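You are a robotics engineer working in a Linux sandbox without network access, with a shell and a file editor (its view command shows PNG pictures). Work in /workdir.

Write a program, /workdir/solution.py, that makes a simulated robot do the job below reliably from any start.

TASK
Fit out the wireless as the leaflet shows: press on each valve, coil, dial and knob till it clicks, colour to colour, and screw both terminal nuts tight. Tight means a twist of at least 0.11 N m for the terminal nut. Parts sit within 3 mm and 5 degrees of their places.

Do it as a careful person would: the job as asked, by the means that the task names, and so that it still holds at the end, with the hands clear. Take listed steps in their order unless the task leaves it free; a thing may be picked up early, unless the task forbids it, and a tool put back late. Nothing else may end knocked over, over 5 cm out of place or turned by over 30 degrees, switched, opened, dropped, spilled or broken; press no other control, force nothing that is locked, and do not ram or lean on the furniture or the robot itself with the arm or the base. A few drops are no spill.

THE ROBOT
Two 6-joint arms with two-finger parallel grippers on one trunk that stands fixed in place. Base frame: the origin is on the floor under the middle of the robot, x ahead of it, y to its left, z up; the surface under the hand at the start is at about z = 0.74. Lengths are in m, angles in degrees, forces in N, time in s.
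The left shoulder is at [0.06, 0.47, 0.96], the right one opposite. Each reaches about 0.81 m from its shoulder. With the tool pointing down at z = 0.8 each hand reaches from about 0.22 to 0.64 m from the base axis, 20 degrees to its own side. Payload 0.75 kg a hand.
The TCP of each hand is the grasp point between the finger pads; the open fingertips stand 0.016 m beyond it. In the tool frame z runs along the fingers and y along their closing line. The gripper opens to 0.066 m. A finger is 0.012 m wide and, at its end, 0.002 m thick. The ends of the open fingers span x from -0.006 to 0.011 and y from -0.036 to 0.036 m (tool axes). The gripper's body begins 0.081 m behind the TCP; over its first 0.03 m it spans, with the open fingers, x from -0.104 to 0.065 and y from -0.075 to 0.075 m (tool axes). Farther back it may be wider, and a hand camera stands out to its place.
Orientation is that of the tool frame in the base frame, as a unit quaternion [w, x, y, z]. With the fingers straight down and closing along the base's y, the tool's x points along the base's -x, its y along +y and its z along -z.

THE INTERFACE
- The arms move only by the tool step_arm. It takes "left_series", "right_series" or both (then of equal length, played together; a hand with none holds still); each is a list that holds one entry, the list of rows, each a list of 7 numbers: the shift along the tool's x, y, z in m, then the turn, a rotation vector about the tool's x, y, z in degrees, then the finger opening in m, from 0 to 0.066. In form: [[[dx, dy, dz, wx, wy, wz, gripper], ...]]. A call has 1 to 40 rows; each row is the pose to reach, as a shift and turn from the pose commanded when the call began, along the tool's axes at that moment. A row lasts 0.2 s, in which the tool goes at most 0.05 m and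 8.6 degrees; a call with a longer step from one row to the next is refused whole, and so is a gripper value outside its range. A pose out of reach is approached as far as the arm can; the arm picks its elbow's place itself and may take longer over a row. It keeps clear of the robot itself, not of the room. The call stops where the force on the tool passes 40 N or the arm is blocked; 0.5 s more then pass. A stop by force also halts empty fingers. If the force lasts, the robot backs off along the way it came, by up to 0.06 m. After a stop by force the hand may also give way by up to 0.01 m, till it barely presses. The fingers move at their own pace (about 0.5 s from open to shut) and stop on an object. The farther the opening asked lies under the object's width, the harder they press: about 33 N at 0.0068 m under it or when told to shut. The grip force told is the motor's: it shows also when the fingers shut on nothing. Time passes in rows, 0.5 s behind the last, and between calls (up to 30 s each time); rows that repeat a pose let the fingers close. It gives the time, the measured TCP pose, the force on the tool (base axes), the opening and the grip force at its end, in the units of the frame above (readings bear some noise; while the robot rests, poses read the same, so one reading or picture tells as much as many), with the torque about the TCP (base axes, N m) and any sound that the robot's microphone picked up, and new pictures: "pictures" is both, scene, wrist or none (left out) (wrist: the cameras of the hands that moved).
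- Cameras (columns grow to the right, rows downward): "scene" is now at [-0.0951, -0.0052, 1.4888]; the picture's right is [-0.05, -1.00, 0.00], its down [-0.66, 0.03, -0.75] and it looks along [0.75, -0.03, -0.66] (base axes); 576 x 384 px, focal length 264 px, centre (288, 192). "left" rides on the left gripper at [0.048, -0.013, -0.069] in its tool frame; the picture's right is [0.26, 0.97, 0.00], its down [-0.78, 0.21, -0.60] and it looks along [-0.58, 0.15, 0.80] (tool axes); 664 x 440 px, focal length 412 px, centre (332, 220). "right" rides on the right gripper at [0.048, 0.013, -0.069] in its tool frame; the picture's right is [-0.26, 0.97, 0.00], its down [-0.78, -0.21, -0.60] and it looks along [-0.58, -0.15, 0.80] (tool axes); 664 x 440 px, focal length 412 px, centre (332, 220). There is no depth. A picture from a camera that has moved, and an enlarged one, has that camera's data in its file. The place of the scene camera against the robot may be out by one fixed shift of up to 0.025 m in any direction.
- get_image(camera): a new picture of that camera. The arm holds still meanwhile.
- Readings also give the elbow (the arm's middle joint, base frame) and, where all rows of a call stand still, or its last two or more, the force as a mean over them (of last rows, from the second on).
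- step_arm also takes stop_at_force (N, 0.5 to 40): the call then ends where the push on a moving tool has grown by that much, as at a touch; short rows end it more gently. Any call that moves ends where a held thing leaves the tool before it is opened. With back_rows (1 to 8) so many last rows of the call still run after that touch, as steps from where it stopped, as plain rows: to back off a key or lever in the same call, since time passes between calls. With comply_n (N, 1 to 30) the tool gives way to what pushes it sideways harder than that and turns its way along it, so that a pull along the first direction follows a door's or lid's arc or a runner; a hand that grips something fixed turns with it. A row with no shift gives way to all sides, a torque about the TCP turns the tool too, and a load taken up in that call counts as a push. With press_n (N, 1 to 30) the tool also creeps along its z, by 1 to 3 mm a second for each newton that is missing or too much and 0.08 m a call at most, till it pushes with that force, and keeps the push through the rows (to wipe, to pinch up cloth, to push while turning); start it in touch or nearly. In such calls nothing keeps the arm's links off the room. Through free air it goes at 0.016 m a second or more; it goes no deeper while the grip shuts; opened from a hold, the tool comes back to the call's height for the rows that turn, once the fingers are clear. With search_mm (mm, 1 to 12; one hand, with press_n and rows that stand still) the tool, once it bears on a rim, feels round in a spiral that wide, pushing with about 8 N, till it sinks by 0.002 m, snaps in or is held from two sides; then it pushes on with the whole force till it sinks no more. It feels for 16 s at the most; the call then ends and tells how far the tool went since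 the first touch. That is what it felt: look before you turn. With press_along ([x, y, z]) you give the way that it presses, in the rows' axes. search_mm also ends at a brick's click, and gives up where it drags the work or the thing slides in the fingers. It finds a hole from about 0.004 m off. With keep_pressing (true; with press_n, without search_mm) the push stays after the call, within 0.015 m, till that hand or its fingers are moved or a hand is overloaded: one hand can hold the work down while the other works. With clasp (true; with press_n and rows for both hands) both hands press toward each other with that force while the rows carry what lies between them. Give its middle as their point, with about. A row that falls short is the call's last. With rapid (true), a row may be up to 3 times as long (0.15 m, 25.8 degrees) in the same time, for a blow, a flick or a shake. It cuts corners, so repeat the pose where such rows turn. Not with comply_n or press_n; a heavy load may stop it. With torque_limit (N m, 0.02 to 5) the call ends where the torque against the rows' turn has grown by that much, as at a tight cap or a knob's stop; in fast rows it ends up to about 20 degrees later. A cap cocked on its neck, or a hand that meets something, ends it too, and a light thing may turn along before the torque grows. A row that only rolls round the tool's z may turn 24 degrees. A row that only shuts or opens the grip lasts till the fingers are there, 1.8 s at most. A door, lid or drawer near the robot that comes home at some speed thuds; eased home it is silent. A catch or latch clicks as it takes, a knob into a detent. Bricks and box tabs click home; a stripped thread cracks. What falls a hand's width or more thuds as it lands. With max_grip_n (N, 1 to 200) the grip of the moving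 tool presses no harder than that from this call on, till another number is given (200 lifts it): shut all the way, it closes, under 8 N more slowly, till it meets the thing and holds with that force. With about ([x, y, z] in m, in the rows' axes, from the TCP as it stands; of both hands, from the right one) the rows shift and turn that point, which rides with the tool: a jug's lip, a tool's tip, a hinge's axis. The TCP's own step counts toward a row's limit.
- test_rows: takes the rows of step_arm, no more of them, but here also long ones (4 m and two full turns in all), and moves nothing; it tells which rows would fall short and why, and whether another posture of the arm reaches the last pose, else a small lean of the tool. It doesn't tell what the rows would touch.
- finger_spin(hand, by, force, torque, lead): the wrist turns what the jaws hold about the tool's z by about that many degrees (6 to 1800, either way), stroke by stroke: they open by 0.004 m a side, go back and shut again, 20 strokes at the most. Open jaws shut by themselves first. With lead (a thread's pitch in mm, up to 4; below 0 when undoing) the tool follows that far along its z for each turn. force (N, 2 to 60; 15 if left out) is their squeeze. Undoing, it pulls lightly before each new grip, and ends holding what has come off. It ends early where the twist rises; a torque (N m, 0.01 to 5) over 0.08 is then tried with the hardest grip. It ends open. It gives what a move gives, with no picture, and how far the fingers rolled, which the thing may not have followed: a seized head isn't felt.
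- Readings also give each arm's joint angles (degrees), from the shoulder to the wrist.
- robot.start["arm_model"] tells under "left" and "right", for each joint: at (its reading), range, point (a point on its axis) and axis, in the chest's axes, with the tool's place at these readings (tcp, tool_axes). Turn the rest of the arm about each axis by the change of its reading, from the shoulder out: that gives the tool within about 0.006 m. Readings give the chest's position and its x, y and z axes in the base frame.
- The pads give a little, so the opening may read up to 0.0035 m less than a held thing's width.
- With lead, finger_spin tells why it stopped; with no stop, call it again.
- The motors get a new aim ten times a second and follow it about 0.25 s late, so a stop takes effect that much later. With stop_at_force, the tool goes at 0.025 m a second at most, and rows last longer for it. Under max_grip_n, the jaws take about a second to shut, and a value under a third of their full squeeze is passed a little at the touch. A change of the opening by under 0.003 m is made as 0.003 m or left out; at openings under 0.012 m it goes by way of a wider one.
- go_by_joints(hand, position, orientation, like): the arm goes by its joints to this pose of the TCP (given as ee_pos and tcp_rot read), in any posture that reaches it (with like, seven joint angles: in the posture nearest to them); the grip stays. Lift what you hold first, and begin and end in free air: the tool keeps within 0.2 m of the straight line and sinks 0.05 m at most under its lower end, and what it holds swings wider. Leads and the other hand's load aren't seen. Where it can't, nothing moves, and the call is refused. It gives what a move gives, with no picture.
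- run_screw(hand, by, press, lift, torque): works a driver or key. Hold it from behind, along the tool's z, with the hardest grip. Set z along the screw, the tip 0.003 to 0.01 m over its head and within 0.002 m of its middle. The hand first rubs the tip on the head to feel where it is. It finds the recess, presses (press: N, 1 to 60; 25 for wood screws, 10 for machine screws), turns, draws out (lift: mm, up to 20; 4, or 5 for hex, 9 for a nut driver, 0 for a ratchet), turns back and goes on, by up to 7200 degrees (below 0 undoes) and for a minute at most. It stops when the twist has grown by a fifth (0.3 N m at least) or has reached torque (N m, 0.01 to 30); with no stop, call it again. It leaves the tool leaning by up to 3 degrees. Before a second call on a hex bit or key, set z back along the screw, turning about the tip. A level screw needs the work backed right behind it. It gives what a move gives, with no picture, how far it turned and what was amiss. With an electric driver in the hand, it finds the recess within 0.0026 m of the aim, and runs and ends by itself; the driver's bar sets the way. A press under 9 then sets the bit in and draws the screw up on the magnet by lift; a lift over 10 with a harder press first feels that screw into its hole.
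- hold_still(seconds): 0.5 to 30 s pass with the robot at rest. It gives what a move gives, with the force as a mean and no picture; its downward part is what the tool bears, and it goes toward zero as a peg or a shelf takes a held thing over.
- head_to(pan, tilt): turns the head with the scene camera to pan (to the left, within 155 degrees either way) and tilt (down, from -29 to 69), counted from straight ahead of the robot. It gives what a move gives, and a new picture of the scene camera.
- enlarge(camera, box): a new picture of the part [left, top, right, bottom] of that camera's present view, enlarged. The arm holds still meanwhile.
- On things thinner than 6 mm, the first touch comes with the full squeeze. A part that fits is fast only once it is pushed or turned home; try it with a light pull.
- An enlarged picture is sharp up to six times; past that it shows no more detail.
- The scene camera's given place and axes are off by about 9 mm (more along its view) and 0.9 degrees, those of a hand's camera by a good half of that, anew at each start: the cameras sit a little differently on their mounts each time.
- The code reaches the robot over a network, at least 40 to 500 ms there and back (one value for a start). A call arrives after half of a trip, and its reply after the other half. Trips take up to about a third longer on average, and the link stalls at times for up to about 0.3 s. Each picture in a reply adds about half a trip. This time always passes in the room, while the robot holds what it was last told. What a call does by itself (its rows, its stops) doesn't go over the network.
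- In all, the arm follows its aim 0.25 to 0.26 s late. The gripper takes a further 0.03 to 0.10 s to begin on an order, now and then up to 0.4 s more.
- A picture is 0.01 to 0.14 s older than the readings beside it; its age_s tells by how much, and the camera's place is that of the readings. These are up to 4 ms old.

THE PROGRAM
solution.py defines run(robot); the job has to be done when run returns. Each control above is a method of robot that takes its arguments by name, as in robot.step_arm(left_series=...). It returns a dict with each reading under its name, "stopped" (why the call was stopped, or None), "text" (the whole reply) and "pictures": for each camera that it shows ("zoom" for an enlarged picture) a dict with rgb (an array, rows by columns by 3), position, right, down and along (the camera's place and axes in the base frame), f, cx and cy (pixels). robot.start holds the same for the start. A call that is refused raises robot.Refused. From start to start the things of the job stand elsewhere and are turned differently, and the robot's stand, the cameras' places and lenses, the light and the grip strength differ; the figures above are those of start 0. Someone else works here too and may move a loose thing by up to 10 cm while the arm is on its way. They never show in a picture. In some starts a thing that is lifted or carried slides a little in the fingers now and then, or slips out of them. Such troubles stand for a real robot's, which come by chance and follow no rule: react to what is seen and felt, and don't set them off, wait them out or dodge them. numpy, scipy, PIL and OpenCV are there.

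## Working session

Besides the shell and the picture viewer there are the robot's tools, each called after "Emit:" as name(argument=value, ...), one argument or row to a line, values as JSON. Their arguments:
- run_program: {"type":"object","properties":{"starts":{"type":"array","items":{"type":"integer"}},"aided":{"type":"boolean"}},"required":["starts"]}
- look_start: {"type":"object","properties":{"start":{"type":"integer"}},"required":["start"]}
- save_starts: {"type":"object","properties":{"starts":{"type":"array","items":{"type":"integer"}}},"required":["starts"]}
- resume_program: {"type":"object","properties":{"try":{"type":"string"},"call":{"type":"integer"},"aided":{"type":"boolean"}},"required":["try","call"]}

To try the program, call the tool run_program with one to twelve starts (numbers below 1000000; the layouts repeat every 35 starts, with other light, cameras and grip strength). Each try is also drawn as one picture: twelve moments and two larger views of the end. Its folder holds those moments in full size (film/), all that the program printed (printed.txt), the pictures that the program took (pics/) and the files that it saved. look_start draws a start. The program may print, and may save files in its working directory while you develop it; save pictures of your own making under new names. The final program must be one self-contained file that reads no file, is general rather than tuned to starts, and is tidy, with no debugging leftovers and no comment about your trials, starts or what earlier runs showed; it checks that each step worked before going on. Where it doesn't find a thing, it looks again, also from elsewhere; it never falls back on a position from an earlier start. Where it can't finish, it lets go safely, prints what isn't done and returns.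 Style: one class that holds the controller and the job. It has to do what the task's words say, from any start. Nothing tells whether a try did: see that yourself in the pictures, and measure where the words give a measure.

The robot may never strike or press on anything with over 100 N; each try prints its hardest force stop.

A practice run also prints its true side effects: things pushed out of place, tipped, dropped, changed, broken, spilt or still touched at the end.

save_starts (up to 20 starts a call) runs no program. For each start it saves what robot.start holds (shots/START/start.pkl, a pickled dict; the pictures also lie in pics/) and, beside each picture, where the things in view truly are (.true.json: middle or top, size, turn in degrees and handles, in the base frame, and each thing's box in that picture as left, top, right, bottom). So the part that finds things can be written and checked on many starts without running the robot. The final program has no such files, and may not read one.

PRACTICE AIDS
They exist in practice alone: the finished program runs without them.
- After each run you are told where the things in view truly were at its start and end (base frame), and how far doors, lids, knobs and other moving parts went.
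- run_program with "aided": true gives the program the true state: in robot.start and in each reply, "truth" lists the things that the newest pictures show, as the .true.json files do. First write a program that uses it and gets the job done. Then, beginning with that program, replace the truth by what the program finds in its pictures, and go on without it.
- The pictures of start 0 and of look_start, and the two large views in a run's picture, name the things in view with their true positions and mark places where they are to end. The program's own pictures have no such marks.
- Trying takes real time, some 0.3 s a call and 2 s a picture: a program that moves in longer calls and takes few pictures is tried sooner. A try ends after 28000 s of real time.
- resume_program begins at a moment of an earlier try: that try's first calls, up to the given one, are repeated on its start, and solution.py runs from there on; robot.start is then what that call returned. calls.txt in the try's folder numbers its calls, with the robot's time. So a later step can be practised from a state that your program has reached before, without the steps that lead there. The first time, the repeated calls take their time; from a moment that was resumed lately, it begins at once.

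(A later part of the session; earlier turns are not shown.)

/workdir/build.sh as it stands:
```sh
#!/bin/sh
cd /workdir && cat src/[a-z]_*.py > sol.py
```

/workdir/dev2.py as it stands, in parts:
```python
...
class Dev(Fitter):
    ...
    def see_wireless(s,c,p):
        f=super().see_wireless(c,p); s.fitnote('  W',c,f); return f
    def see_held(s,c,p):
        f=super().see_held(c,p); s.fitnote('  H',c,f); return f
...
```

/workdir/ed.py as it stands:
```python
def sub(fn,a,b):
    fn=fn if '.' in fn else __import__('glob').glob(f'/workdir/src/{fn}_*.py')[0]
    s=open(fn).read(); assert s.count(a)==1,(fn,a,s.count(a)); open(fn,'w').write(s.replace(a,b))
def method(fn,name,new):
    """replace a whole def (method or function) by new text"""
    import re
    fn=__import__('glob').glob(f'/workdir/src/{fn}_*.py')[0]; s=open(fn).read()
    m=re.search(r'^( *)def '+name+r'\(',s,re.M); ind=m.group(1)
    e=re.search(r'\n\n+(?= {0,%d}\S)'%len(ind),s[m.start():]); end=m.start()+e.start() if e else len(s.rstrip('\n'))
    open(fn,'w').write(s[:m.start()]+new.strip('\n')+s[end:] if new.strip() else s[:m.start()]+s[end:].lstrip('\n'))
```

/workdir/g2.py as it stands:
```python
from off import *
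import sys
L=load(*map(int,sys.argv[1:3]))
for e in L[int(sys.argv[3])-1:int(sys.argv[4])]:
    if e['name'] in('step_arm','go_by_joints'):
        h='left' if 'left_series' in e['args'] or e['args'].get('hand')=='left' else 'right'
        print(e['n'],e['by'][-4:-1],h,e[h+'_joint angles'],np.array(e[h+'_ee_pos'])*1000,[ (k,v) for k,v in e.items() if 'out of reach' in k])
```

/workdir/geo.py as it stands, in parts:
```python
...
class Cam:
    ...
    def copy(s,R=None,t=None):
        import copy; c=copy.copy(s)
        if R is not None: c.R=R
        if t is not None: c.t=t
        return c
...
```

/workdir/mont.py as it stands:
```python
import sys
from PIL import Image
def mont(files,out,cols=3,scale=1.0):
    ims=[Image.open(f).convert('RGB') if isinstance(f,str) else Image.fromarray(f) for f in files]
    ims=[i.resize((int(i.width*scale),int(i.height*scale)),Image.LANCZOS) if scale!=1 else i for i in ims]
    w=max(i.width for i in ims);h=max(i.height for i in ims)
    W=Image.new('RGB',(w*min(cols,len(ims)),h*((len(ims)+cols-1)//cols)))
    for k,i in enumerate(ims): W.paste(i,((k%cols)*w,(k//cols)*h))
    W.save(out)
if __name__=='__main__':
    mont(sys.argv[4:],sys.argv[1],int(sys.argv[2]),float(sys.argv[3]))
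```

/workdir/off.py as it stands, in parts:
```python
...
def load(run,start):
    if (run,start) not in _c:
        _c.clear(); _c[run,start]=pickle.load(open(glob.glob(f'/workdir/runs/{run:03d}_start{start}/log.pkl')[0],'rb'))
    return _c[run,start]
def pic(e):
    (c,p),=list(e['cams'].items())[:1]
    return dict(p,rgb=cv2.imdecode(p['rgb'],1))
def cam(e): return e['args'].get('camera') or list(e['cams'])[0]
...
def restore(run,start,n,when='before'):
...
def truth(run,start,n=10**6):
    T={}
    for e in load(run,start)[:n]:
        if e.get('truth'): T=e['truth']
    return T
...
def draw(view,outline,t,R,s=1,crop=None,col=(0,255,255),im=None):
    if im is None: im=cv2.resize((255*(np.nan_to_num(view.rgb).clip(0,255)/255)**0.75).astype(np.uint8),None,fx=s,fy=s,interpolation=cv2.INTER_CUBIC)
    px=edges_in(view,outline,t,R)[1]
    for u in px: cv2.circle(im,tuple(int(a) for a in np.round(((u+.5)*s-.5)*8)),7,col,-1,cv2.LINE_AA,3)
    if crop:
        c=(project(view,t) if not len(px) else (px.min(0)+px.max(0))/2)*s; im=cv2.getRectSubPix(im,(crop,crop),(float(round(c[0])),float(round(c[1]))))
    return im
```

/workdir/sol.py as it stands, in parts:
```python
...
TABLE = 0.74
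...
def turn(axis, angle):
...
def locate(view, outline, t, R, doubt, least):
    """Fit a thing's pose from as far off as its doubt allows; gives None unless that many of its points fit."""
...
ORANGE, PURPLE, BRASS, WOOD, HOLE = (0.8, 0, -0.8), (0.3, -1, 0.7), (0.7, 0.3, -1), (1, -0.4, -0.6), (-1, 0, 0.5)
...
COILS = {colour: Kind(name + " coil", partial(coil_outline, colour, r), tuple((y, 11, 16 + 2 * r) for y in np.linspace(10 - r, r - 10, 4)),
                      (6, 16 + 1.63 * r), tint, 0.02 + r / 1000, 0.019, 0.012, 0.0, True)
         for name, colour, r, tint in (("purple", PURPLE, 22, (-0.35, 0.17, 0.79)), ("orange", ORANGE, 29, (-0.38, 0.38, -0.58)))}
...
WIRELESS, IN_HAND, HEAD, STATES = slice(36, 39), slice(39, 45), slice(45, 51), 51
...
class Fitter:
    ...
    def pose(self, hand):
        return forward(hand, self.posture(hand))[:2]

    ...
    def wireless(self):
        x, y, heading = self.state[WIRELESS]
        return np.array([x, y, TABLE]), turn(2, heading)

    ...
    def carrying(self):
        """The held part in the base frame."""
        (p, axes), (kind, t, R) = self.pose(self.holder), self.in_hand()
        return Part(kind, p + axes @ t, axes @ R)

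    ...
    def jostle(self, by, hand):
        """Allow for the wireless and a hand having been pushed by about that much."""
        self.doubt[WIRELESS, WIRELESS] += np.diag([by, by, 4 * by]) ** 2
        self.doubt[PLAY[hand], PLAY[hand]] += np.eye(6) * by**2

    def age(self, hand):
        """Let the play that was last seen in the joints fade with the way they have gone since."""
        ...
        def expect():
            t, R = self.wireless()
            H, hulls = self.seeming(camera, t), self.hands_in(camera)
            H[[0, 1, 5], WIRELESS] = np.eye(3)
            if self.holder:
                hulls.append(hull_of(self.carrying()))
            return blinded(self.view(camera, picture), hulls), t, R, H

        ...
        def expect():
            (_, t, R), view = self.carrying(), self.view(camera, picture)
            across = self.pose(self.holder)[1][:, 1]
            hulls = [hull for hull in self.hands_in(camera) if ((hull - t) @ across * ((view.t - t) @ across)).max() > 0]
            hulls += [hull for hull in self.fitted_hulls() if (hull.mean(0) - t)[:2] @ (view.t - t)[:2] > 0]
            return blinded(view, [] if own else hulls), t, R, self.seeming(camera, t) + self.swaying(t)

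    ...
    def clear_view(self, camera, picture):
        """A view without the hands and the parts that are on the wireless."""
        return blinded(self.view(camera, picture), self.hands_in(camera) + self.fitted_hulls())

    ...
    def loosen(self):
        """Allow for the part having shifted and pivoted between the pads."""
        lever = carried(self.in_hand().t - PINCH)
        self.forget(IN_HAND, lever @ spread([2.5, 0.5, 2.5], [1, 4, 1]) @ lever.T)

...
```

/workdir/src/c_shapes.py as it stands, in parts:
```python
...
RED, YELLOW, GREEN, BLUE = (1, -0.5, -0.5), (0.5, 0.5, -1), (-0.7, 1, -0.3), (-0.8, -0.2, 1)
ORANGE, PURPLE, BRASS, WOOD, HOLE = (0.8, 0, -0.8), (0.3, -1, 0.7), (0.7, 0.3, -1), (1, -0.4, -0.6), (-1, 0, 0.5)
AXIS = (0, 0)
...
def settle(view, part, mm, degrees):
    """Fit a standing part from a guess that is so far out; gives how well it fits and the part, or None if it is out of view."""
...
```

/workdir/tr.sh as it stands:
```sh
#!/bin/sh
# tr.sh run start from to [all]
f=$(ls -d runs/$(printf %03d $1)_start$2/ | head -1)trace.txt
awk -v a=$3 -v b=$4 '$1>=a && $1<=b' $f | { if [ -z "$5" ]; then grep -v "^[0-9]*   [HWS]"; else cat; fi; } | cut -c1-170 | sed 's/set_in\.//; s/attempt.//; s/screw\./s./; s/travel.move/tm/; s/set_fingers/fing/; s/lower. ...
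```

View /workdir/v/a.png

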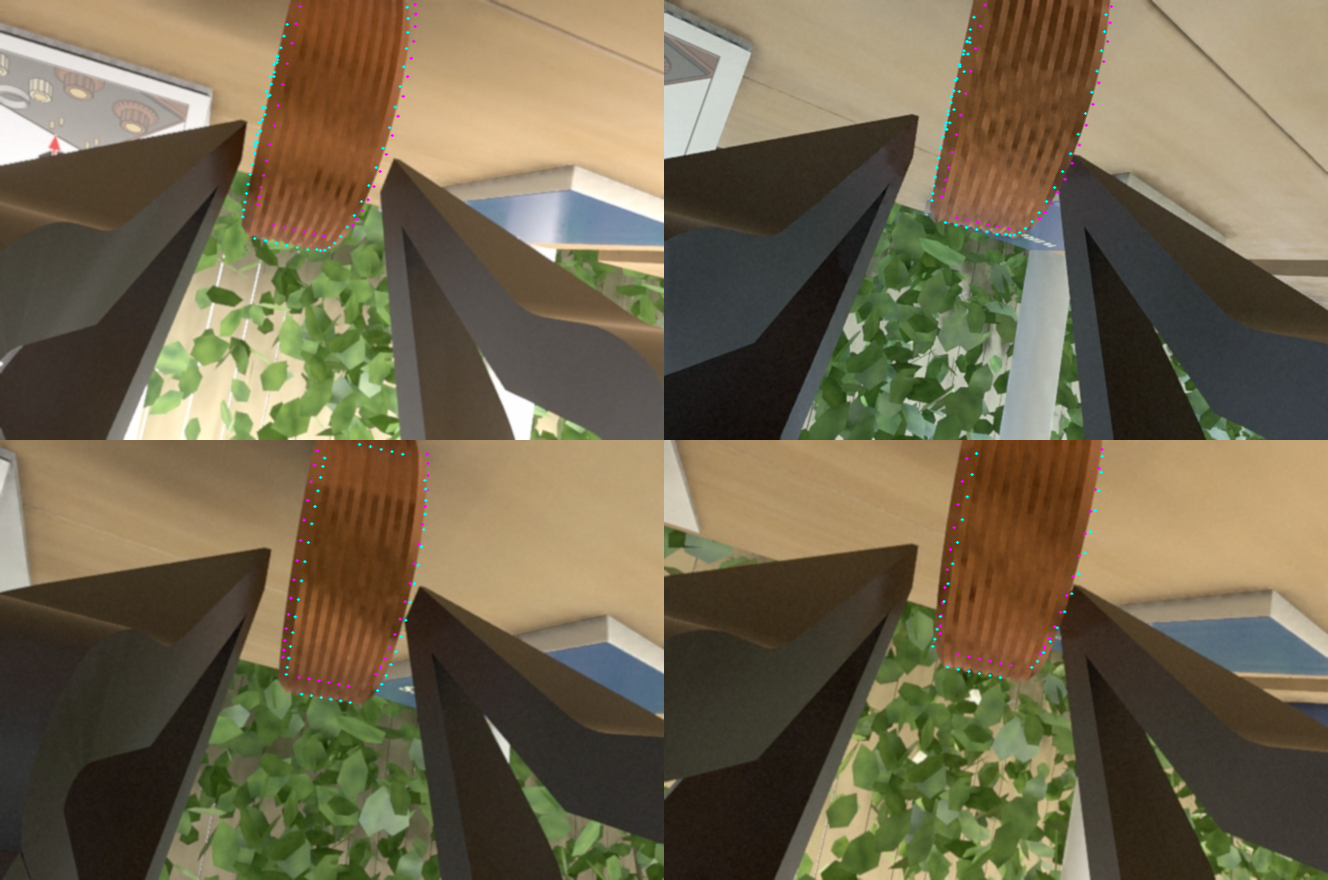

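```bash
cd /workdir; cat > g5.py <<'EOF'
from off import *
import sys
from functools import partial
C=[(0.8,0,-0.8),(0.8,-0.4,-0.6),(0.75,-0.7,-0.4),(0.6,-0.9,-0.2),(0.8,-1,-0.2),(0.5,-0.7,-0.5)]
K=COILS[ORANGE]; ks=[K._replace(outline=partial(coil_outline,c,29)) for c in C]
R={}
for run,sts in((40,(75,105,106,107,116,117,118,119,120,121,122,123)),(36,(100,104,54,53,71,73,76,80))):
  for s in sts:
    L=load(run,s); seen={}
    for e in L:
        if not e['cams'] or e['name'] not in('get_image','enlarge'): continue
        b=e['before']; n=e['n']; c=cam(e)
        if b['holder'] and b['held'][0]=='orange coil' and c!='scene':
            tag='own' if c==b['holder'] else 'obs'
            if seen.get(tag,0)>=3: continue
            seen[tag]=seen.get(tag,0)+1; row=[]
            for k in ks:
                f=restore(run,s,n); f.held=f.held._replace(kind=k); f.loosen()
                def correct(expect,outline,blur,agree,least=16):
                    view,t,Rr,H=expect(); return locate(view,outline,t,Rr,(H@f.doubt@H.T+blur)*4,least)
                f.correct=correct
                if tag=='obs': f.see_wireless=None; f2=restore(run,s,n); f2.see_wireless(c,pic(e)); f.state,f.doubt=f2.state,f2.doubt; f.loosen()
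                fit=f.see_held(c,pic(e)); row.append(fit.agree if fit else np.nan)
            R.setdefault(tag,[]).append(row)
        elif not b['holder'] and ('inspect' in e['by'] or e['by'][-2] in('pick_up','take')):
            f=restore(run,s,n); k=n
            while L[k-1]['by'][-1]!='picture' or 'inspect' not in L[k-1]['by']:
                k-=1
            g=restore(run,s,min(k+1,n)); part=min(g.loose,key=lambda p:np.linalg.norm((p.t-f.pose(c)[0])[:2]))
            if part.kind is not K: continue
            tag='insp' if 'inspect' in e['by'] else 'pick'
            if seen.get(tag,0)>=2: continue
            seen[tag]=seen.get(tag,0)+1
            v=f.view(c,pic(e)) if tag=='pick' else f.clear_view(c,pic(e))
            R.setdefault(tag,[]).append([(settle(v,part._replace(kind=k),*((3,5) if tag=='pick' else (8,15))) or (np.nan,))[0] for k in ks])
np.set_printoptions(precision=2)
for t,r in R.items():
    r=np.array(r); print(t,len(r),'nan',np.isnan(r).sum(0)); print('  mean',np.nanmean(r,0)); print('  p10 ',np.nanpercentile(r,10,axis=0)); print('  min ',np.nanmin(r,0))
EOF
time python g5.py
```

```text
pick 40 nan [6 7 9 8 8 6]
  mean [0.42 0.55 0.59 0.59 0.6  0.57]
  p10  [0.28 0.45 0.47 0.46 0.47 0.45]
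  min  [0.23 0.33 0.34 0.36 0.41 0.28]
own 58 nan [0 0 0 0 0 0]
  mean [0.55 0.62 0.59 0.55 0.58 0.55]
  p10  [0.42 0.44 0.43 0.39 0.42 0.4 ]
  min  [0.3  0.38 0.26 0.36 0.34 0.31]
obs 57 nan [0 0 0 0 0 0]
  mean [0.67 0.74 0.72 0.67 0.71 0.66]
  p10  [0.58 0.68 0.68 0.64 0.67 0.63]
  min  [0.5  0.52 0.5  0.44 0.49 0.41]
insp 28 nan [2 2 2 2 2 2]
  mean [0.66 0.7  0.68 0.64 0.67 0.64]
  p10  [0.58 0.61 0.64 0.62 0.64 0.62]
  min  [0.54 0.58 0.6  0.61 0.63 0.6 ]
real	1m6.247s
user	1m4.493s
sys	0m1.004s
```

```bash
cd /workdir; python - <<'EOF'
from ed import *
sub('c','(0.8, 0, -0.8)','(0.8, -0.4, -0.6)')
EOF
./build.sh; ./tr.sh 40 107 520 650 all | grep -v "  W" | cut -c1-130 | grep -v "ln \|survey" | head -120
```

```text
520 SHORT
521 SHORT
525 W left NONE
525 H left 0.62/69 [0.1 0.2 0.1] [0.1 -0.1 0. ]
526 W right 0.81/92 [0.5 -0. -0.1] [-0. -0. 0.1]
526 H right NONE
527 W scene 0.81/49 [-0.3 -0. 0. ] [0. 0. -0.]
528 W left NONE
528 H left 0.59/69 [-0. 0. 0.] [0. 0. -0.]
529 W right 0.81/92 [0.1 0. -0. ] [0. 0. 0.]
529 H right NONE
530 W scene 0.81/49 [-0.2 0. -0. ] [0. 0. -0.]
531 W left NONE
531 H left 0.59/69 [0. 0. 0.] [-0. -0. -0.]
532 W right 0.81/92 [0.1 0. -0. ] [0. 0. 0.]
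532 H right NONE
533 W scene 0.81/49 [-0.1 0. -0. ] [0. 0. -0.]
533 LOOK [2.6 0. 12.8] tilt 10.3 true [-9. 4.4 7. ] tilt 20
533 SETIN orange_coil sight False
534 r finish.watch.park.tm 15 F [8.5 1.6 1.2] Tz 0.01 w 0.0659 
535 r finish.watch.tm 16 F [-8.7 -13.5 -0.2] Tz 0.09 w 0.0659 
536 l finish.move 7 F [-11.7 7. 0.2] Tz -0.01 w 0.0192 off [-3.3 0.9 26.8] tilt 9.4 
537 SHORT
538 W left NONE
538 H left 0.64/67 [-0.8 0.4 -0.1] [0.3 1.1 0.3]
539 W right 0.82/75 [-0.9 -0. 0.6] [0. 0.2 -0.2]
539 H right NONE
540 W scene NONE
541 W left NONE
541 H left 0.64/67 [0. -0. -0.1] [-0. -0. 0.1]
542 W right 0.83/75 [-0.3 -0.1 0.2] [-0.1 0. -0.1]
542 H right NONE
543 W scene NONE
544 W left NONE
544 H left 0.64/67 [0. -0. -0.] [-0. -0. 0.1]
545 W right 0.82/75 [0. 0. -0.1] [0. 0. -0.]
545 H right NONE
546 W scene NONE
546 LOOK [-4.3 1.1 26.5] tilt 8.5 true [-14. 5.4 20. ] tilt 21
553 W left NONE
553 H left 0.61/69 [0.9 -0.1 0.1] [-0.1 -1. -0.2]
554 W right 0.83/63 [0.4 0. -0.2] [0. -0.1 0.2]
554 H right NONE
555 W scene 0.77/16 [-0.1 -0.1 0. ] [-0. 0. -0.]
556 W left NONE
556 H left 0.62/70 [0.1 0. -0. ] [0. -0.1 -0.1]
557 W right 0.81/64 [0.1 0. -0.1] [0. 0. 0.]
557 H right NONE
558 W scene NONE
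559 W left NONE
559 H left 0.62/69 [0. 0. -0.] [0. 0. -0.1]
560 W right 0.80/64 [-0. -0. 0.] [0. -0. 0.]
560 H right NONE
561 W scene NONE
561 LOOK [4. 0.3 12.6] tilt 10.5 true [-7. 5.4 6. ] tilt 20
561 SETIN orange_coil sight False
562 l finish.move 8 F [-8.1 5.9 0.7] Tz -0.03 w 0.0192 off [-5.8 -0.2 29. ] tilt 9.1 
563 SHORT
564 W left 0.76/21 [1.8 1. -1.4] [-0.2 -0.2 -0.1]
564 H left 0.69/69 [0. 0.1 0. ] [0. -0. -0.]
565 W right 0.83/75 [-0.1 0.1 0.1] [0. 0.1 -0.1]
565 H right NONE
565 LOOK [-7.7 -1.5 29.5] tilt 8.7 true [-17. 4.4 21. ] tilt 22
566 SHORT
567 SHORT
568 SHORT
569 SHORT
570 l finish.feel 3 F [-1.3 0.6 4.6] Tz 0.01 w 0.0192 off [0.6 0.1 15.2] tilt 9.4 
570 SHORT
571 W left NONE
571 H left 0.61/70 [0.1 0.1 -0. ] [0.1 -0. -0.2]
572 W right 0.81/66 [-0.2 -0.5 -0.1] [-0.1 0. 0. ]
572 H right NONE
573 W scene NONE
574 W left NONE
574 H left 0.60/70 [0.1 0. -0. ] [-0. -0. -0.1]
575 W right 0.81/65 [0. -0. 0.] [0. -0. 0.]
575 H right NONE
576 W scene 0.77/17 [0.6 4.4 0.1] [0. 0. -0.2]
577 W left NONE
577 H left 0.62/70 [0. -0. -0.] [-0. 0. -0.]
578 W right 0.83/63 [-0.4 -0.8 0.2] [0.2 -0.1 0.5]
578 H right NONE
579 W scene NONE
579 LOOK [1.9 -0.6 15.1] tilt 9.1 true [-9. 6.4 7. ] tilt 21
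579 SETIN orange_coil feel False
580 r finish.watch.park.tm 16 F [9.7 1.7 0.8] Tz 0.0 w 0.0659 
581 r finish.watch.tm 16 F [-9.1 -14.2 -0.4] Tz 0.05 w 0.0659 
582 l finish.move 11 F [1.4 0. 2.1] Tz -0.06 w 0.0192 off [-4.5 3.4 27.3] tilt 8.7 
584 W left 0.75/18 [0.2 -0.2 -0.8] [-0.2 -0.1 -0.6]
584 H left 0.63/70 [0. 0.1 -0.1] [0. 0.1 -0. ]
585 W right 0.81/65 [0.4 0.1 -0.1] [0.1 -0. 0.2]
585 H right NONE
585 LOOK [-3.5 1.9 15.1] tilt 8.0 true [-13. 7.4 7. ] tilt 22
586 SHORT
587 SHORT
588 SHORT
589 SHORT
590 SHORT
591 SHORT
592 W left NONE
592 H left 0.63/70 [-0. 0.2 -0.1] [0.2 0.1 -0.2]
593 W right 0.81/65 [0.3 0.3 -0.3] [0.1 0. -0. ]
593 H right NONE
594 W scene NONE
595 W left NONE
595 H left 0.65/70 [-0. 0.1 0. ] [0.1 -0. -0.2]
596 W right 0.80/65 [-0. -0. 0.] [0. 0. 0.]
596 H right NONE
597 W scene NONE
598 W left 0.77/17 [0.5 -0.3 0.7] [-0.2 0.3 -0.2]
598 H left 0.64/69 [-0. 0.1 -0. ] [0.1 0. -0.1]
599 W right 0.81/65 [-1.2 -0.1 0. ] [0. 0. 0.2]
599 H right NONE
599 LOOK [-2.5 1.3 14.9] tilt 8.0 true [-12. 6.4 7. ] tilt 23
599 SETIN orange_coil sight False
600 l finish.move 11 F [5. -4. 2.7] Tz -0.05 w 0.0189 off [-1.9 0.8 19.4] tilt 8.8 
602 W left 0.80/17 [-0.6 0.4 -0.3] [-0.1 0. -0.3]
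602 H left 0.65/69 [-0. -0. -0.] [-0.1 0.1 -0. ]
603 W right 0.82/65 [0.1 -0.1 0.1] [0. -0. 0.1]
```

```bash
cd /workdir; ./tr.sh 40 107 485 525 all | cut -c1-130 | grep -v "survey" | head -70; python g2.py 40 107 500 524 | cut -c1-260 | grep reach | head -3
```

```text
485 l finish.take.inspect.tm 10 F [-12.1 4.3 1.4] Tz 0.05 w 0.0659 
487 l finish.take.reach_for.tm 7 F [1.3 0.2 4.3] Tz 0.0 w 0.0351 
488 l finish.take.pick_up.move 7 F [-0.5 0.1 3.8] Tz -0.14 w 0.0351 
489 S3 orange coil NONE
490 l finish.take.pick_up.nudge 4 F [0.2 -0.2 4.1] Tz -0.12 w 0.0351 
491 S3 orange coil 0.36 [-2. -1. 1.2]
492 l finish.take.pick_up.nudge 4 F [3.2 0. 3.9] Tz -0.14 w 0.0351 
493 l finish.take.pick_up.close_on.fing 3 F [-2.3 0.4 5.6] Tz -0.04 w 0.0192 
494 l finish.take.pick_up.move 4 F [9.7 -3.5 -9.4] Tz 0.14 w 0.0192 
495 H left 0.64/54 [2.8 -2.2 1.1] [-3. -4.3 -0. ]
496 l finish.tm 11 F [-18.4 14.2 -2.4] Tz -0.01 w 0.0192 off [-4.5 -3.5 35.8] tilt 0.1 
497 r finish.watch.tm 15 F [-8.9 -11.5 -0.2] Tz -0.04 w 0.0659 
498 W left NONE
498 H left 0.61/58 [2.9 -0.8 0.6] [-1. -4. -0.]
499 W right 0.80/98 [0.8 -0.3 -1. ] [0. 0. 0.3]
499 H right NONE
500 W scene 0.83/54 [-0.1 0.6 0.2] [0. 0.1 -0.1]
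501 W left NONE
501 H left 0.61/69 [0.7 -0.2 0.7] [-0.3 -1.5 -0.1]
502 W right 0.81/100 [-0. -0.2 -0.1] [0. -0. 0.1]
502 H right NONE
503 W scene 0.83/55 [0.1 0.3 0.1] [0. 0.1 -0.1]
504 W left NONE
504 H left 0.60/69 [-0.1 0. 0.2] [-0. -0. -0.]
505 W right 0.82/100 [-0.1 -0.2 -0.1] [0. -0. 0.]
505 H right NONE
506 W scene 0.83/55 [0.2 0.2 0. ] [0. 0.1 -0. ]
506 LOOK [11.1 -7.1 39.1] tilt 20.2 true [-7. -3.6 33. ] tilt 10
507 l finish.move 20 F [-17.4 11.6 -1.2] Tz 0.02 w 0.0192 off [-5.3 4.6 28.2] tilt 9.4 
508 l finish.move 2 F [1.6 -1. 1.6] Tz 0.05 w 0.0192 off [-3.2 3.3 24.8] tilt 9.5 
509 l finish.ln 4 F [-2.9 1.9 2.7] Tz 0.0 w 0.0192 off [-0.9 1.7 17.7] tilt 9.5 
510 W left NONE
510 H left 0.58/69 [-0.1 0.3 -0.1] [0.3 0.2 -0.3]
511 W right 0.81/96 [0.4 0.5 0.1] [0.1 -0. 0. ]
511 H right NONE
512 W scene 0.82/49 [-0.2 -0.1 0. ] [0. 0.1 -0. ]
513 W left NONE
513 H left 0.59/69 [0. 0.1 -0.1] [0.1 0. -0.2]
514 W right 0.82/96 [0.1 0. -0.1] [0. 0. 0.]
514 H right NONE
515 W scene 0.82/49 [-0.1 0. 0. ] [0. 0.1 -0. ]
516 W left NONE
516 H left 0.63/69 [-0. 0. 0.1] [-0. -0. 0.]
517 W right 0.82/96 [0.1 -0. -0. ] [0. -0. 0.]
517 H right NONE
518 W scene 0.82/49 [-0. 0. -0.] [0. 0. 0.]
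518 LOOK [-1. 2. 17.7] tilt 9.2 true [-12. 6.4 11. ] tilt 21
519 l finish.ln 3 F [-1.3 1.5 2.8] Tz -0.05 w 0.0192 off [-0.9 1.8 16.4] tilt 9.2 
519 SHORT
520 l finish.ln 3 F [-1.4 1.5 2.5] Tz -0.02 w 0.0192 off [-0.9 1.7 16.2] tilt 9.2 
520 SHORT
521 l finish.ln 4 F [0. 0.4 2.7] Tz -0.03 w 0.0192 off [-1.2 -1.7 16.1] tilt 9.6 
521 SHORT
522 l finish.ln 3 F [11.9 -8.7 3.9] Tz 0.03 w 0.0192 off [-0.3 -1.8 13.8] tilt 10.0 
523 l finish.ln 2 F [8.5 -7. 5. ] Tz 0.02 w 0.0192 off [0.3 -0.6 13.6] tilt 9.9 
524 l finish.ln 3 F [14. -9.8 5.5] Tz 0.01 w 0.0192 off [2.5 -0.1 12.6] tilt 10.3 
525 W left NONE
525 H left 0.62/69 [0.1 0.2 0.1] [0.1 -0.1 0. ]
519 ['set_in', 'lower', 'nudge'] left [34.3, 68.5, 0.0, 12.5, 0.0, 81.8, 16.1] [601.9  99.8 870.8] [('left hand out of reach, approached as far as the arm can', 'row 3 (row 3: the arm is stretched; short by 0.003 m and 0.0 degrees)')]
520 ['set_in', 'lower', 'nudge'] left [34.3, 68.5, 0.0, 12.6, 0.0, 81.7, 16.2] [601.9  99.7 870.6] [('left hand out of reach, approached as far as the arm can', 'row 2 (row 2: the arm is stretched; short by 0.004 m and 0.0 degrees)')]
521 ['set_in', 'lower', 'nudge'] left [34.6, 68.9, 0.0, 11.9, 0.0, 81.7, 16.5] [601.4  96.6 870.5] [('left hand out of reach, approached as far as the arm can', 'row 4 (row 4: the arm is stretched; short by 0.004 m and 0.0 degrees)')]
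```

```bash
cd /workdir; cat lb.py; cat lv.py
```

```text
"""lb.py [kind..] : replay whole looks offline with the current code; errors against the truth"""
from off import *
import sys,collections,os
P0=pickle.load(open('shots/0/start.pkl','rb'))['pictures']
def mk(h,when='before'):
    r=R0(); r.start=dict(h['reply'],pictures=P0); f=Fitter(r); s=h[when]
    for k in ('state','doubt','mount','aim','opening','last_seen','holder'): setattr(f,k,pickle.loads(pickle.dumps(s[k])))
    P=lambda p:Part(KINDS[p[0]],*p[1:])
    f.held=P(s['held']); f.fitted=[PLACES[i] for i in s['fitted']]; f.head=View(None,*s['head'][:2],s['head'][-1],0,{})
    return f
def picture(h): return dict(h['pic'],rgb=cv2.imdecode(h['pic']['rgb'],1))
def true_foot(h,f):
    t,w=h['t'],h['w']
    z=np.mean(t['foot_top_z'])/2+t['centre'][2]/2-t['size'][2]/2
    c=np.r_[t['centre'][:2],z]
    if t['tilt']>1: c=np.r_[t['centre']]-f.carrying().R[:,2]*0-UP*t['size'][2]/2
    rel=turn(2,np.radians(w['yaw'])).T@(c-np.r_[w['centre'][:2],TABLE])
    tw,Rw=f.wireless(); return tw+Rw@rel
def looks(fn):
    H=pickle.load(open(fn,'rb')); G=[]
    for h in H:
        if h['cam']==h['before']['holder']: G.append([h])
        elif G and G[-1][-1]['n']==h['n']-1 and G[-1][-1]['s']==h['s']: G[-1].append(h)
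    return G
def replay(g,tweak=None):
    f=mk(g[0]); notes=[]
    if tweak: tweak(f)
    for h in g:
        if h['cam']!='scene' and h is not g[0]: f.age(h['cam'])
        p=picture(h); w=f.see_wireless(h['cam'],p); k=(h['cam']!='scene' or f.held.kind.tall) and f.see_held(h['cam'],p)
        notes.append('%s W%s H%s'%(h['cam'][0],'%.2f'%w.agree if w else '-','%.2f/%d'%(k.agree,k.count) if k else '-'))
    c=f.carrying(); mid=c.t+c.R[:,2]*g[-1]['t']['size'][2]/2-UP*g[-1]['t']['size'][2]/2
    pl=min(PLACES,key=lambda p:np.linalg.norm(f.on_panel(p).t-c.t)); tt=true_foot(g[-1],f)
    return dict(run=g[0]['run'],s=g[0]['s'],n=g[0]['n'],kind=g[0]['kind'],err=(mid-tt)*1000,off=(c.t-f.on_panel(pl,pl.kind.meets).t)*1000,true=(tt-f.on_panel(pl,pl.kind.meets).t)*1000,tilt=np.degrees(np.arccos(min(1,c.R[2,2]))),ttilt=g[-1]['t']['tilt'],notes=notes)
def report(R,lim=2.5):
    E=collections.defaultdict(list)
    for r in R: E[r['kind'].split()[-1],'in' if r['true'][2]<-1.2 else 'over'].append(np.r_[r['err'],r['tilt']-r['ttilt']])
    np.set_printoptions(precision=2)
    for k,e in sorted(E.items()): e=np.array(e); print(k,len(e),'mean',e.mean(0),'sd',e.std(0),'>2:',(np.abs(e[:,:3]).max(1)>2).sum())
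    np.set_printoptions(precision=1)
    for r in R:
        if np.abs(r['err']).max()>lim: print(r['run'],r['s'],r['n'],r['kind'],'err',r['err'],'true',r['true'],'tilt %.1f/%d'%(r['tilt'],r['ttilt']),' '.join(r['notes']))
if __name__=='__main__':
    from multiprocessing import Pool
    cv2.setNumThreads(0)
    G=[g for g in looks(os.environ.get('HF','H33.pkl')) if not sys.argv[1:] or any(a in g[0]['kind'] for a in sys.argv[1:])]
    def one(i): return replay(G[i])
    with Pool(2) as p: R=p.map(one,range(len(G)),8)
    report(R,float(os.environ.get('LIM',2.8)))
"""lv.py s:n ... : draw a look's picture after replaying up to it"""
from lb import *
H={(h['s'],h['n']):h for h in pickle.load(open(os.environ.get('HF','H33.pkl'),'rb'))}; ims=[]
_l=sol.locate
def loc(view,outline,t,R,doubt,least):
    fit=_l(view,outline,t,R,doubt,least); n=len(edges_in(view,outline,t,R)[0]); a=align([(view,outline)],t,R,doubt)
    print('    n',n,'plain %.2f'%a.agree,a.shift[:3]*1000,'fit',*(('%.2f/%d'%(fit.agree,fit.count),fit.shift[:3]*1000,np.degrees(fit.shift[3:]),'m2 %.1f'%(fit.shift@np.linalg.solve(doubt,fit.shift))) if fit else ()))
    keep.append((view,outline)); return fit
sol.locate=loc
for a in sys.argv[1:]:
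    s,n=map(int,a.split(':')); m=n
    while H[s,m]['cam']!=H[s,m]['before']['holder']: m-=1
    f=mk(H[s,m])
    for k in range(m,n+1):
        h=H[s,k]; p=picture(h); keep=[]; k>m and h['cam']!='scene' and f.age(h['cam']); print(s,k,h['cam'],'W'); f.see_wireless(h['cam'],p); w=keep[-1]; print('  H'); f.see_held(h['cam'],p); hh=keep[-1]
    v=f.view(h['cam'],p); c=f.carrying()
    im=(255*(v.rgb.clip(0,255)/255)**.75).astype(np.uint8)
    im=draw(v._replace(rgb=w[0].rgb),w[1],*f.wireless(),col=(255,0,255),im=im); im=draw(v._replace(rgb=hh[0].rgb),hh[1],c.t,c.R,im=im)
    im=cv2.resize(im,(664,440)); ims.append(im if h['cam']=='scene' else im[::-1,::-1])
while len(ims)%2: ims.append(ims[0]*0)
cv2.imwrite('v/a.png',cv2.cvtColor(np.vstack([np.hstack(ims[i:i+2]) for i in range(0,len(ims),2)]),cv2.COLOR_RGB2BGR))
```

```bash
cd /workdir; cat hb.py; cat > g6.py <<'EOF'
from off import *
import sys
ims=[]
for a in sys.argv[1:]:
    run,s,n=map(int,a.split(':')); L=load(run,s); e=L[n-1]; f=restore(run,s,n); c=cam(e); p=pic(e)
    if 'look' in e['by']: f.see_wireless(c,p)
    v=f.view(c,p); k=f.carrying(); im=draw(v,k.kind.outline,k.t,k.R,col=(255,0,255))
    fit=f.see_held(c,p); print(a,c,fit and ('%.2f/%d'%(fit.agree,fit.count),fit.shift[:3]*1000,np.degrees(fit.shift[3:])))
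    k=f.carrying(); ims.append(cv2.resize(draw(f.view(c,p),k.kind.outline,k.t,k.R,im=im),(664,440)))
while len(ims)%2: ims.append(ims[0]*0)
cv2.imwrite('v/a.png',np.vstack([np.hstack(ims[i:i+2]) for i in range(0,len(ims),2)])[...,::-1])
EOF
python g6.py 40:107:495 40:107:498 40:107:499 40:107:501
```

```text
"""collect held-part pictures with truth into H35.pkl"""
from off import *
import sys
out=[]
for run,starts in ((35,(100,91,92,93,94,95,96,97,101,102,104,84)),):
  for s in starts:
    L=load(run,s); T={}
    for e in L[:-1]:
        if e.get('truth'): T=e['truth']
        if 'look' in e['by'] and e['cams'] and e.get('truth'):
            n=e['n']; f=restore(run,s,n); 
            if not f.holder: continue
            c=cam(e); k=f.carrying(); ts=[t for t in T if k.kind.name in t['name']]; w=[t for t in T if 'wireless' in t['name']]
            if not ts or not w: continue
            t=min(ts,key=lambda t:np.linalg.norm(np.array(t['centre'])[:2]-k.t[:2]))
            if np.linalg.norm(np.array(t['centre'])[:2]-k.t[:2])>.02: continue
            out.append(dict(run=run,s=s,n=n,cam=c,pic=list(e['cams'].values())[0],before=e['before'],after=L[n]['before'],reply={a:b for a,b in [x for x in L[:n] if 'left_ee_pos' in x][-1].items() if a.startswith(('left','right'))},t=t,w=w[0],kind=k.kind.name))
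    print(run,s,len(out),flush=True)
pickle.dump(out,open('H35.pkl','wb'))
40:107:495 left ('0.68/54', array([ 2.1, -1.7,  0.9]), array([-2.4, -3.4,  0. ]))
40:107:498 left ('0.61/59', array([ 3. , -0.8,  0.7]), array([-1. , -4.2, -0.1]))
40:107:499 right None
40:107:501 left ('0.61/69', array([ 0.7, -0.2,  0.7]), array([-0.3, -1.5, -0.1]))
```

View /workdir/v/a.png

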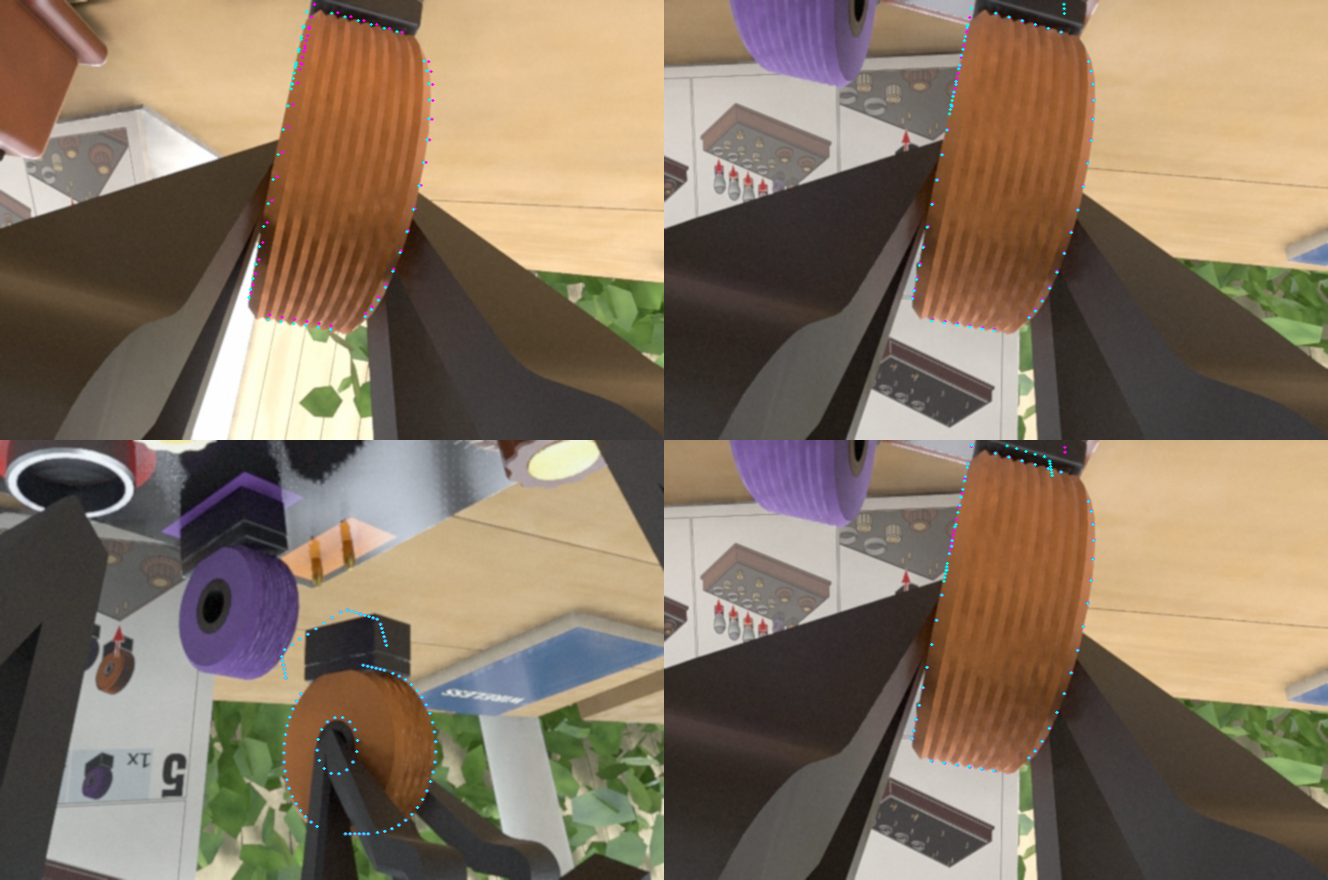

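```bash
cd /workdir; cat > g7.py <<'EOF'
from off import *
import sys
from multiprocessing import Pool
cv2.setNumThreads(0)
def variant(f,cut):
    if not cut: return
    k=f.held.kind; full=k.outline
    def see(c,p,_s=f.see_held):
        f.held=f.held._replace(kind=k._replace(outline=lambda eye:(lambda t:t[t[:,2]>cut])(full(eye))) if c==f.holder else k)
        r=_s(c,p); f.held=f.held._replace(kind=k); return r
    f.see_held=see
def one(a):
    run,s=a; L=load(run,s); out=[]
    for e in L:
        if e['cams'] and e['by'][-2] in('pick_up','take') and e['before']['holder'] and 'coil' in e['before']['held'][0] and '#' not in e['before']['held'][0]:
            n=e['n']; m=next((x['n'] for x in L[n:n+8] if 'look' in x['by']),None)
            if not m: continue
            row=[]
            for cut in (0,17):
                f=restore(run,s,n); variant(f,cut); a=f.see_held(cam(e),pic(e)); ih=f.state[IN_HAND].copy()
                g=restore(run,s,m); g.state[IN_HAND]=ih; variant(g,cut); g.loosen(); g.jostle(.0005,g.holder); notes=[a]
                for k in (m,m+1):
                    x=L[k-1]; g.age(cam(x)); g.see_wireless(cam(x),pic(x)); notes.append(g.see_held(cam(x),pic(x)))
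                T=truth(run,s,m+1); t=[t for t in T if g.held.kind.name in t['name']]; w=[t for t in T if 'wireless' in t['name']]
                if not t or not w: break
                t,w=t[0],w[0]; c=g.carrying(); mid=c.t+c.R[:,2]*t['size'][2]/2; tw,Rw=g.wireless()
                err=(Rw.T@(mid-tw)-turn(2,np.radians(w['yaw'])).T@(np.array(t['centre'])-np.r_[w['centre'][:2],TABLE]))*1000
                row.append('%4.1f° %4.1f/%2d %s %s'%(np.degrees(np.linalg.norm(ih[3:])),np.degrees(np.arccos(min(1,c.R[2,2]))),t['tilt'],''.join('+' if q else '-' for q in notes),err))
            if row: out.append('%d %3d %s | '%(run,s,g.held.kind.name[:1])+' | '.join('%-38s'%r for r in row))
    return out
with Pool(2) as p:
    for o in p.imap(one,[(40,s) for s in(75,105,106,107,116,117,118,119,120,121,122,123)]+[(36,s) for s in (100,104,54,53,71,73,76,80)]): print('\n'.join(o))
EOF
time python g7.py
```

```text
40  75 o |  4.7°  5.1/ 6 +++ [-0.5 -0.9 -0.5]     |  1.8°  5.5/ 6 +++ [-0.5 -0.9 -0.6]    
40  75 p |  4.6°  4.1/ 4 +-+ [-0.1 -0.6 -0.1]     |  0.0°  4.0/ 4 --+ [-0.1 -0.6 -0.1]    
40 105 p |  0.0°  0.7/ 1 --+ [ 0.5  1.1 -0.5]     |  0.0°  0.7/ 1 --+ [ 0.5  1.1 -0.5]    
40 105 o |  0.7°  0.5/ 0 +++ [ 0.8  0.7 -0.2]     |  0.7°  0.4/ 0 +++ [ 0.8  0.6 -0.1]    
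40 106 p |  0.0°  0.4/ 0 --+ [-1.2 -0.5 -0.6]     |  0.0°  0.4/ 0 --+ [-1.2 -0.5 -0.6]    
40 106 o |  0.0°  0.3/ 1 --+ [-0.7 -1.4 -0.5]     |  0.0°  0.3/ 1 --+ [-0.7 -1.4 -0.5]    
40 107 p |  2.4°  2.2/ 2 +++ [ 0.4  0.5 -0.2]     |  2.0°  2.3/ 2 +++ [ 0.3  0.6 -0.2]    
40 107 o |  8.0°  6.9/10 ++- [-1.4  3.8 -1.9]     |  1.9° 10.3/10 +++ [-1.   1.2 -0.7]    
40 107 o |  5.9°  1.9/ 2 +++ [-0.2  0.8 -0.1]     |  1.1°  2.0/ 2 +++ [-0.4  0.9 -0.2]    
40 116 p |  2.0°  0.6/ 1 +++ [-1.4 -0.7 -0.4]     |  0.6°  0.8/ 1 +-+ [-1.3 -0.7 -0.4]    
40 116 o |  1.1°  0.3/ 0 +++ [-0.5  0.3 -0.1]     |  1.0°  0.4/ 0 +++ [-0.5  0.3 -0.1]    
40 117 p |  0.0°  0.6/ 0 --+ [-1.2  0.4 -1. ]     |  0.0°  0.6/ 0 --+ [-1.2  0.4 -1. ]    
40 117 o |  0.0°  0.7/ 1 --+ [-1.   0.6 -0.8]     |  0.0°  0.7/ 1 --+ [-1.   0.6 -0.8]    
40 118 p |  2.0°  1.4/ 2 +++ [-1.1  1.3 -1. ]     |  1.1°  1.6/ 2 +++ [-1.   1.3 -1. ]    
40 118 o |  1.5°  1.0/ 1 +++ [ 0.9  0.6 -0. ]     |  0.8°  1.1/ 1 +++ [1.2 0.4 0.1]       
40 119 p |  2.7°  0.4/ 0 +++ [-1.5  0.7 -0.7]     |  2.7°  0.4/ 0 +++ [-1.5  0.7 -0.7]    
40 119 o |  1.8°  0.1/ 0 +++ [-0.5  0.2 -0.1]     |  1.8°  0.1/ 0 +++ [-0.5  0.2 -0.1]    
40 120 p |  1.7°  0.7/ 1 +-+ [-0.1 -0.7 -0.3]     |  1.7°  0.7/ 1 +-+ [-0.1 -0.6 -0.3]    
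40 120 o |  1.1°  0.4/ 0 +++ [-0.3 -1.4 -0.3]     |  0.8°  0.4/ 0 +++ [-0.3 -1.4 -0.3]    
40 121 p |  0.0°  0.7/ 1 --+ [-0.9  0.8 -0.6]     |  0.0°  0.7/ 1 --+ [-0.9  0.8 -0.6]    
40 121 o |  0.0°  0.1/ 0 --+ [-0.6 -0.1 -0.2]     |  0.0°  0.1/ 0 --+ [-0.6 -0.1 -0.2]    
40 122 p |  0.0°  0.6/ 0 --+ [-0.6 -0.5 -0.3]     |  0.0°  0.6/ 0 --+ [-0.6 -0.5 -0.3]    
40 123 p |  0.8°  1.5/ 1 +-+ [ 0.6  0.7 -0.3]     |  1.0°  1.6/ 1 +-+ [ 0.7  0.7 -0.2]    
40 123 o |  0.9°  0.6/ 1 +++ [ 0.1  1.6 -0.8]     |  0.7°  0.7/ 1 +++ [ 0.   1.6 -0.8]    
36 100 p |  1.9°  0.5/ 0 +++ [-1.1 -0.  -0.4]     |  1.9°  0.5/ 0 +++ [-1.1 -0.  -0.4]    
36 100 o |  0.7°  0.4/ 1 +++ [-1.1 -0.7 -0.1]     |  0.7°  0.4/ 1 +++ [-1.1 -0.7 -0.1]    
36 104 p |  3.9°  4.0/ 4 +++ [-0.7 -0.3 -0.4]     |  0.7°  4.2/ 4 +-+ [-0.5 -0.4 -0.4]    
36 104 o |  3.1°  3.8/ 4 +++ [-0.1  0.9  0.1]     |  0.9°  3.9/ 4 +++ [-0.3  1.3 -0.1]    
36  54 p |  0.0°  0.7/ 1 --+ [-0.4  0.  -0.2]     |  0.0°  0.7/ 1 --+ [-0.4  0.  -0.2]    
36  54 o |  0.0°  0.4/ 0 --+ [-0.2  0.3 -0.1]     |  0.0°  0.4/ 0 --+ [-0.2  0.3 -0.1]    
36  53 p |  0.9°  1.8/ 2 +++ [-0.3  1.4 -0.7]     |  0.9°  1.8/ 2 +++ [-0.3  1.4 -0.7]    
36  53 o |  1.1°  1.1/ 1 +++ [-0.6  1.7 -0.5]     |  1.1°  1.1/ 1 +++ [-0.6  1.7 -0.5]    
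36  71 p |  0.7°  1.0/ 1 +++ [-2.   0.1 -1. ]     |  0.6°  0.9/ 1 +++ [-2.   0.1 -1. ]    
36  71 o |  1.1°  0.2/ 0 +++ [-0.9  0.5 -0.6]     |  1.1°  0.2/ 0 +++ [-0.9  0.5 -0.6]    
36  73 p |  3.3°  2.7/ 3 +++ [-0.8 -0.6 -0.8]     |  1.0°  2.7/ 3 +++ [-1.  -0.5 -0.9]    
36  73 o |  6.8°  0.5/ 1 +++ [-0.7 -0.8 -0.3]     |  0.9°  0.9/ 1 +++ [-0.7 -0.8 -0.3]    
36  76 p |  0.1°  0.4/ 0 +++ [ 0.8 -0.3  0.5]     |  0.1°  0.4/ 0 +++ [ 0.8 -0.3  0.5]    
36  76 o |  0.7°  0.4/ 1 +++ [0.2 0.1 0.2]        |  0.7°  0.4/ 1 +++ [0.2 0.1 0.2]       
36  80 p |  0.0°  0.7/ 1 --+ [-1.2  1.2 -1.1]     |  0.0°  0.7/ 1 --+ [-1.2  1.2 -1.1]    
36  80 o |  0.0°  0.5/ 1 --+ [-0.1  0.7 -0.2]     |  0.0°  1.0/ 1 -++ [-0.3  0.9 -0.3]    
real	0m12.996s
user	0m23.433s
sys	0m0.894s
```

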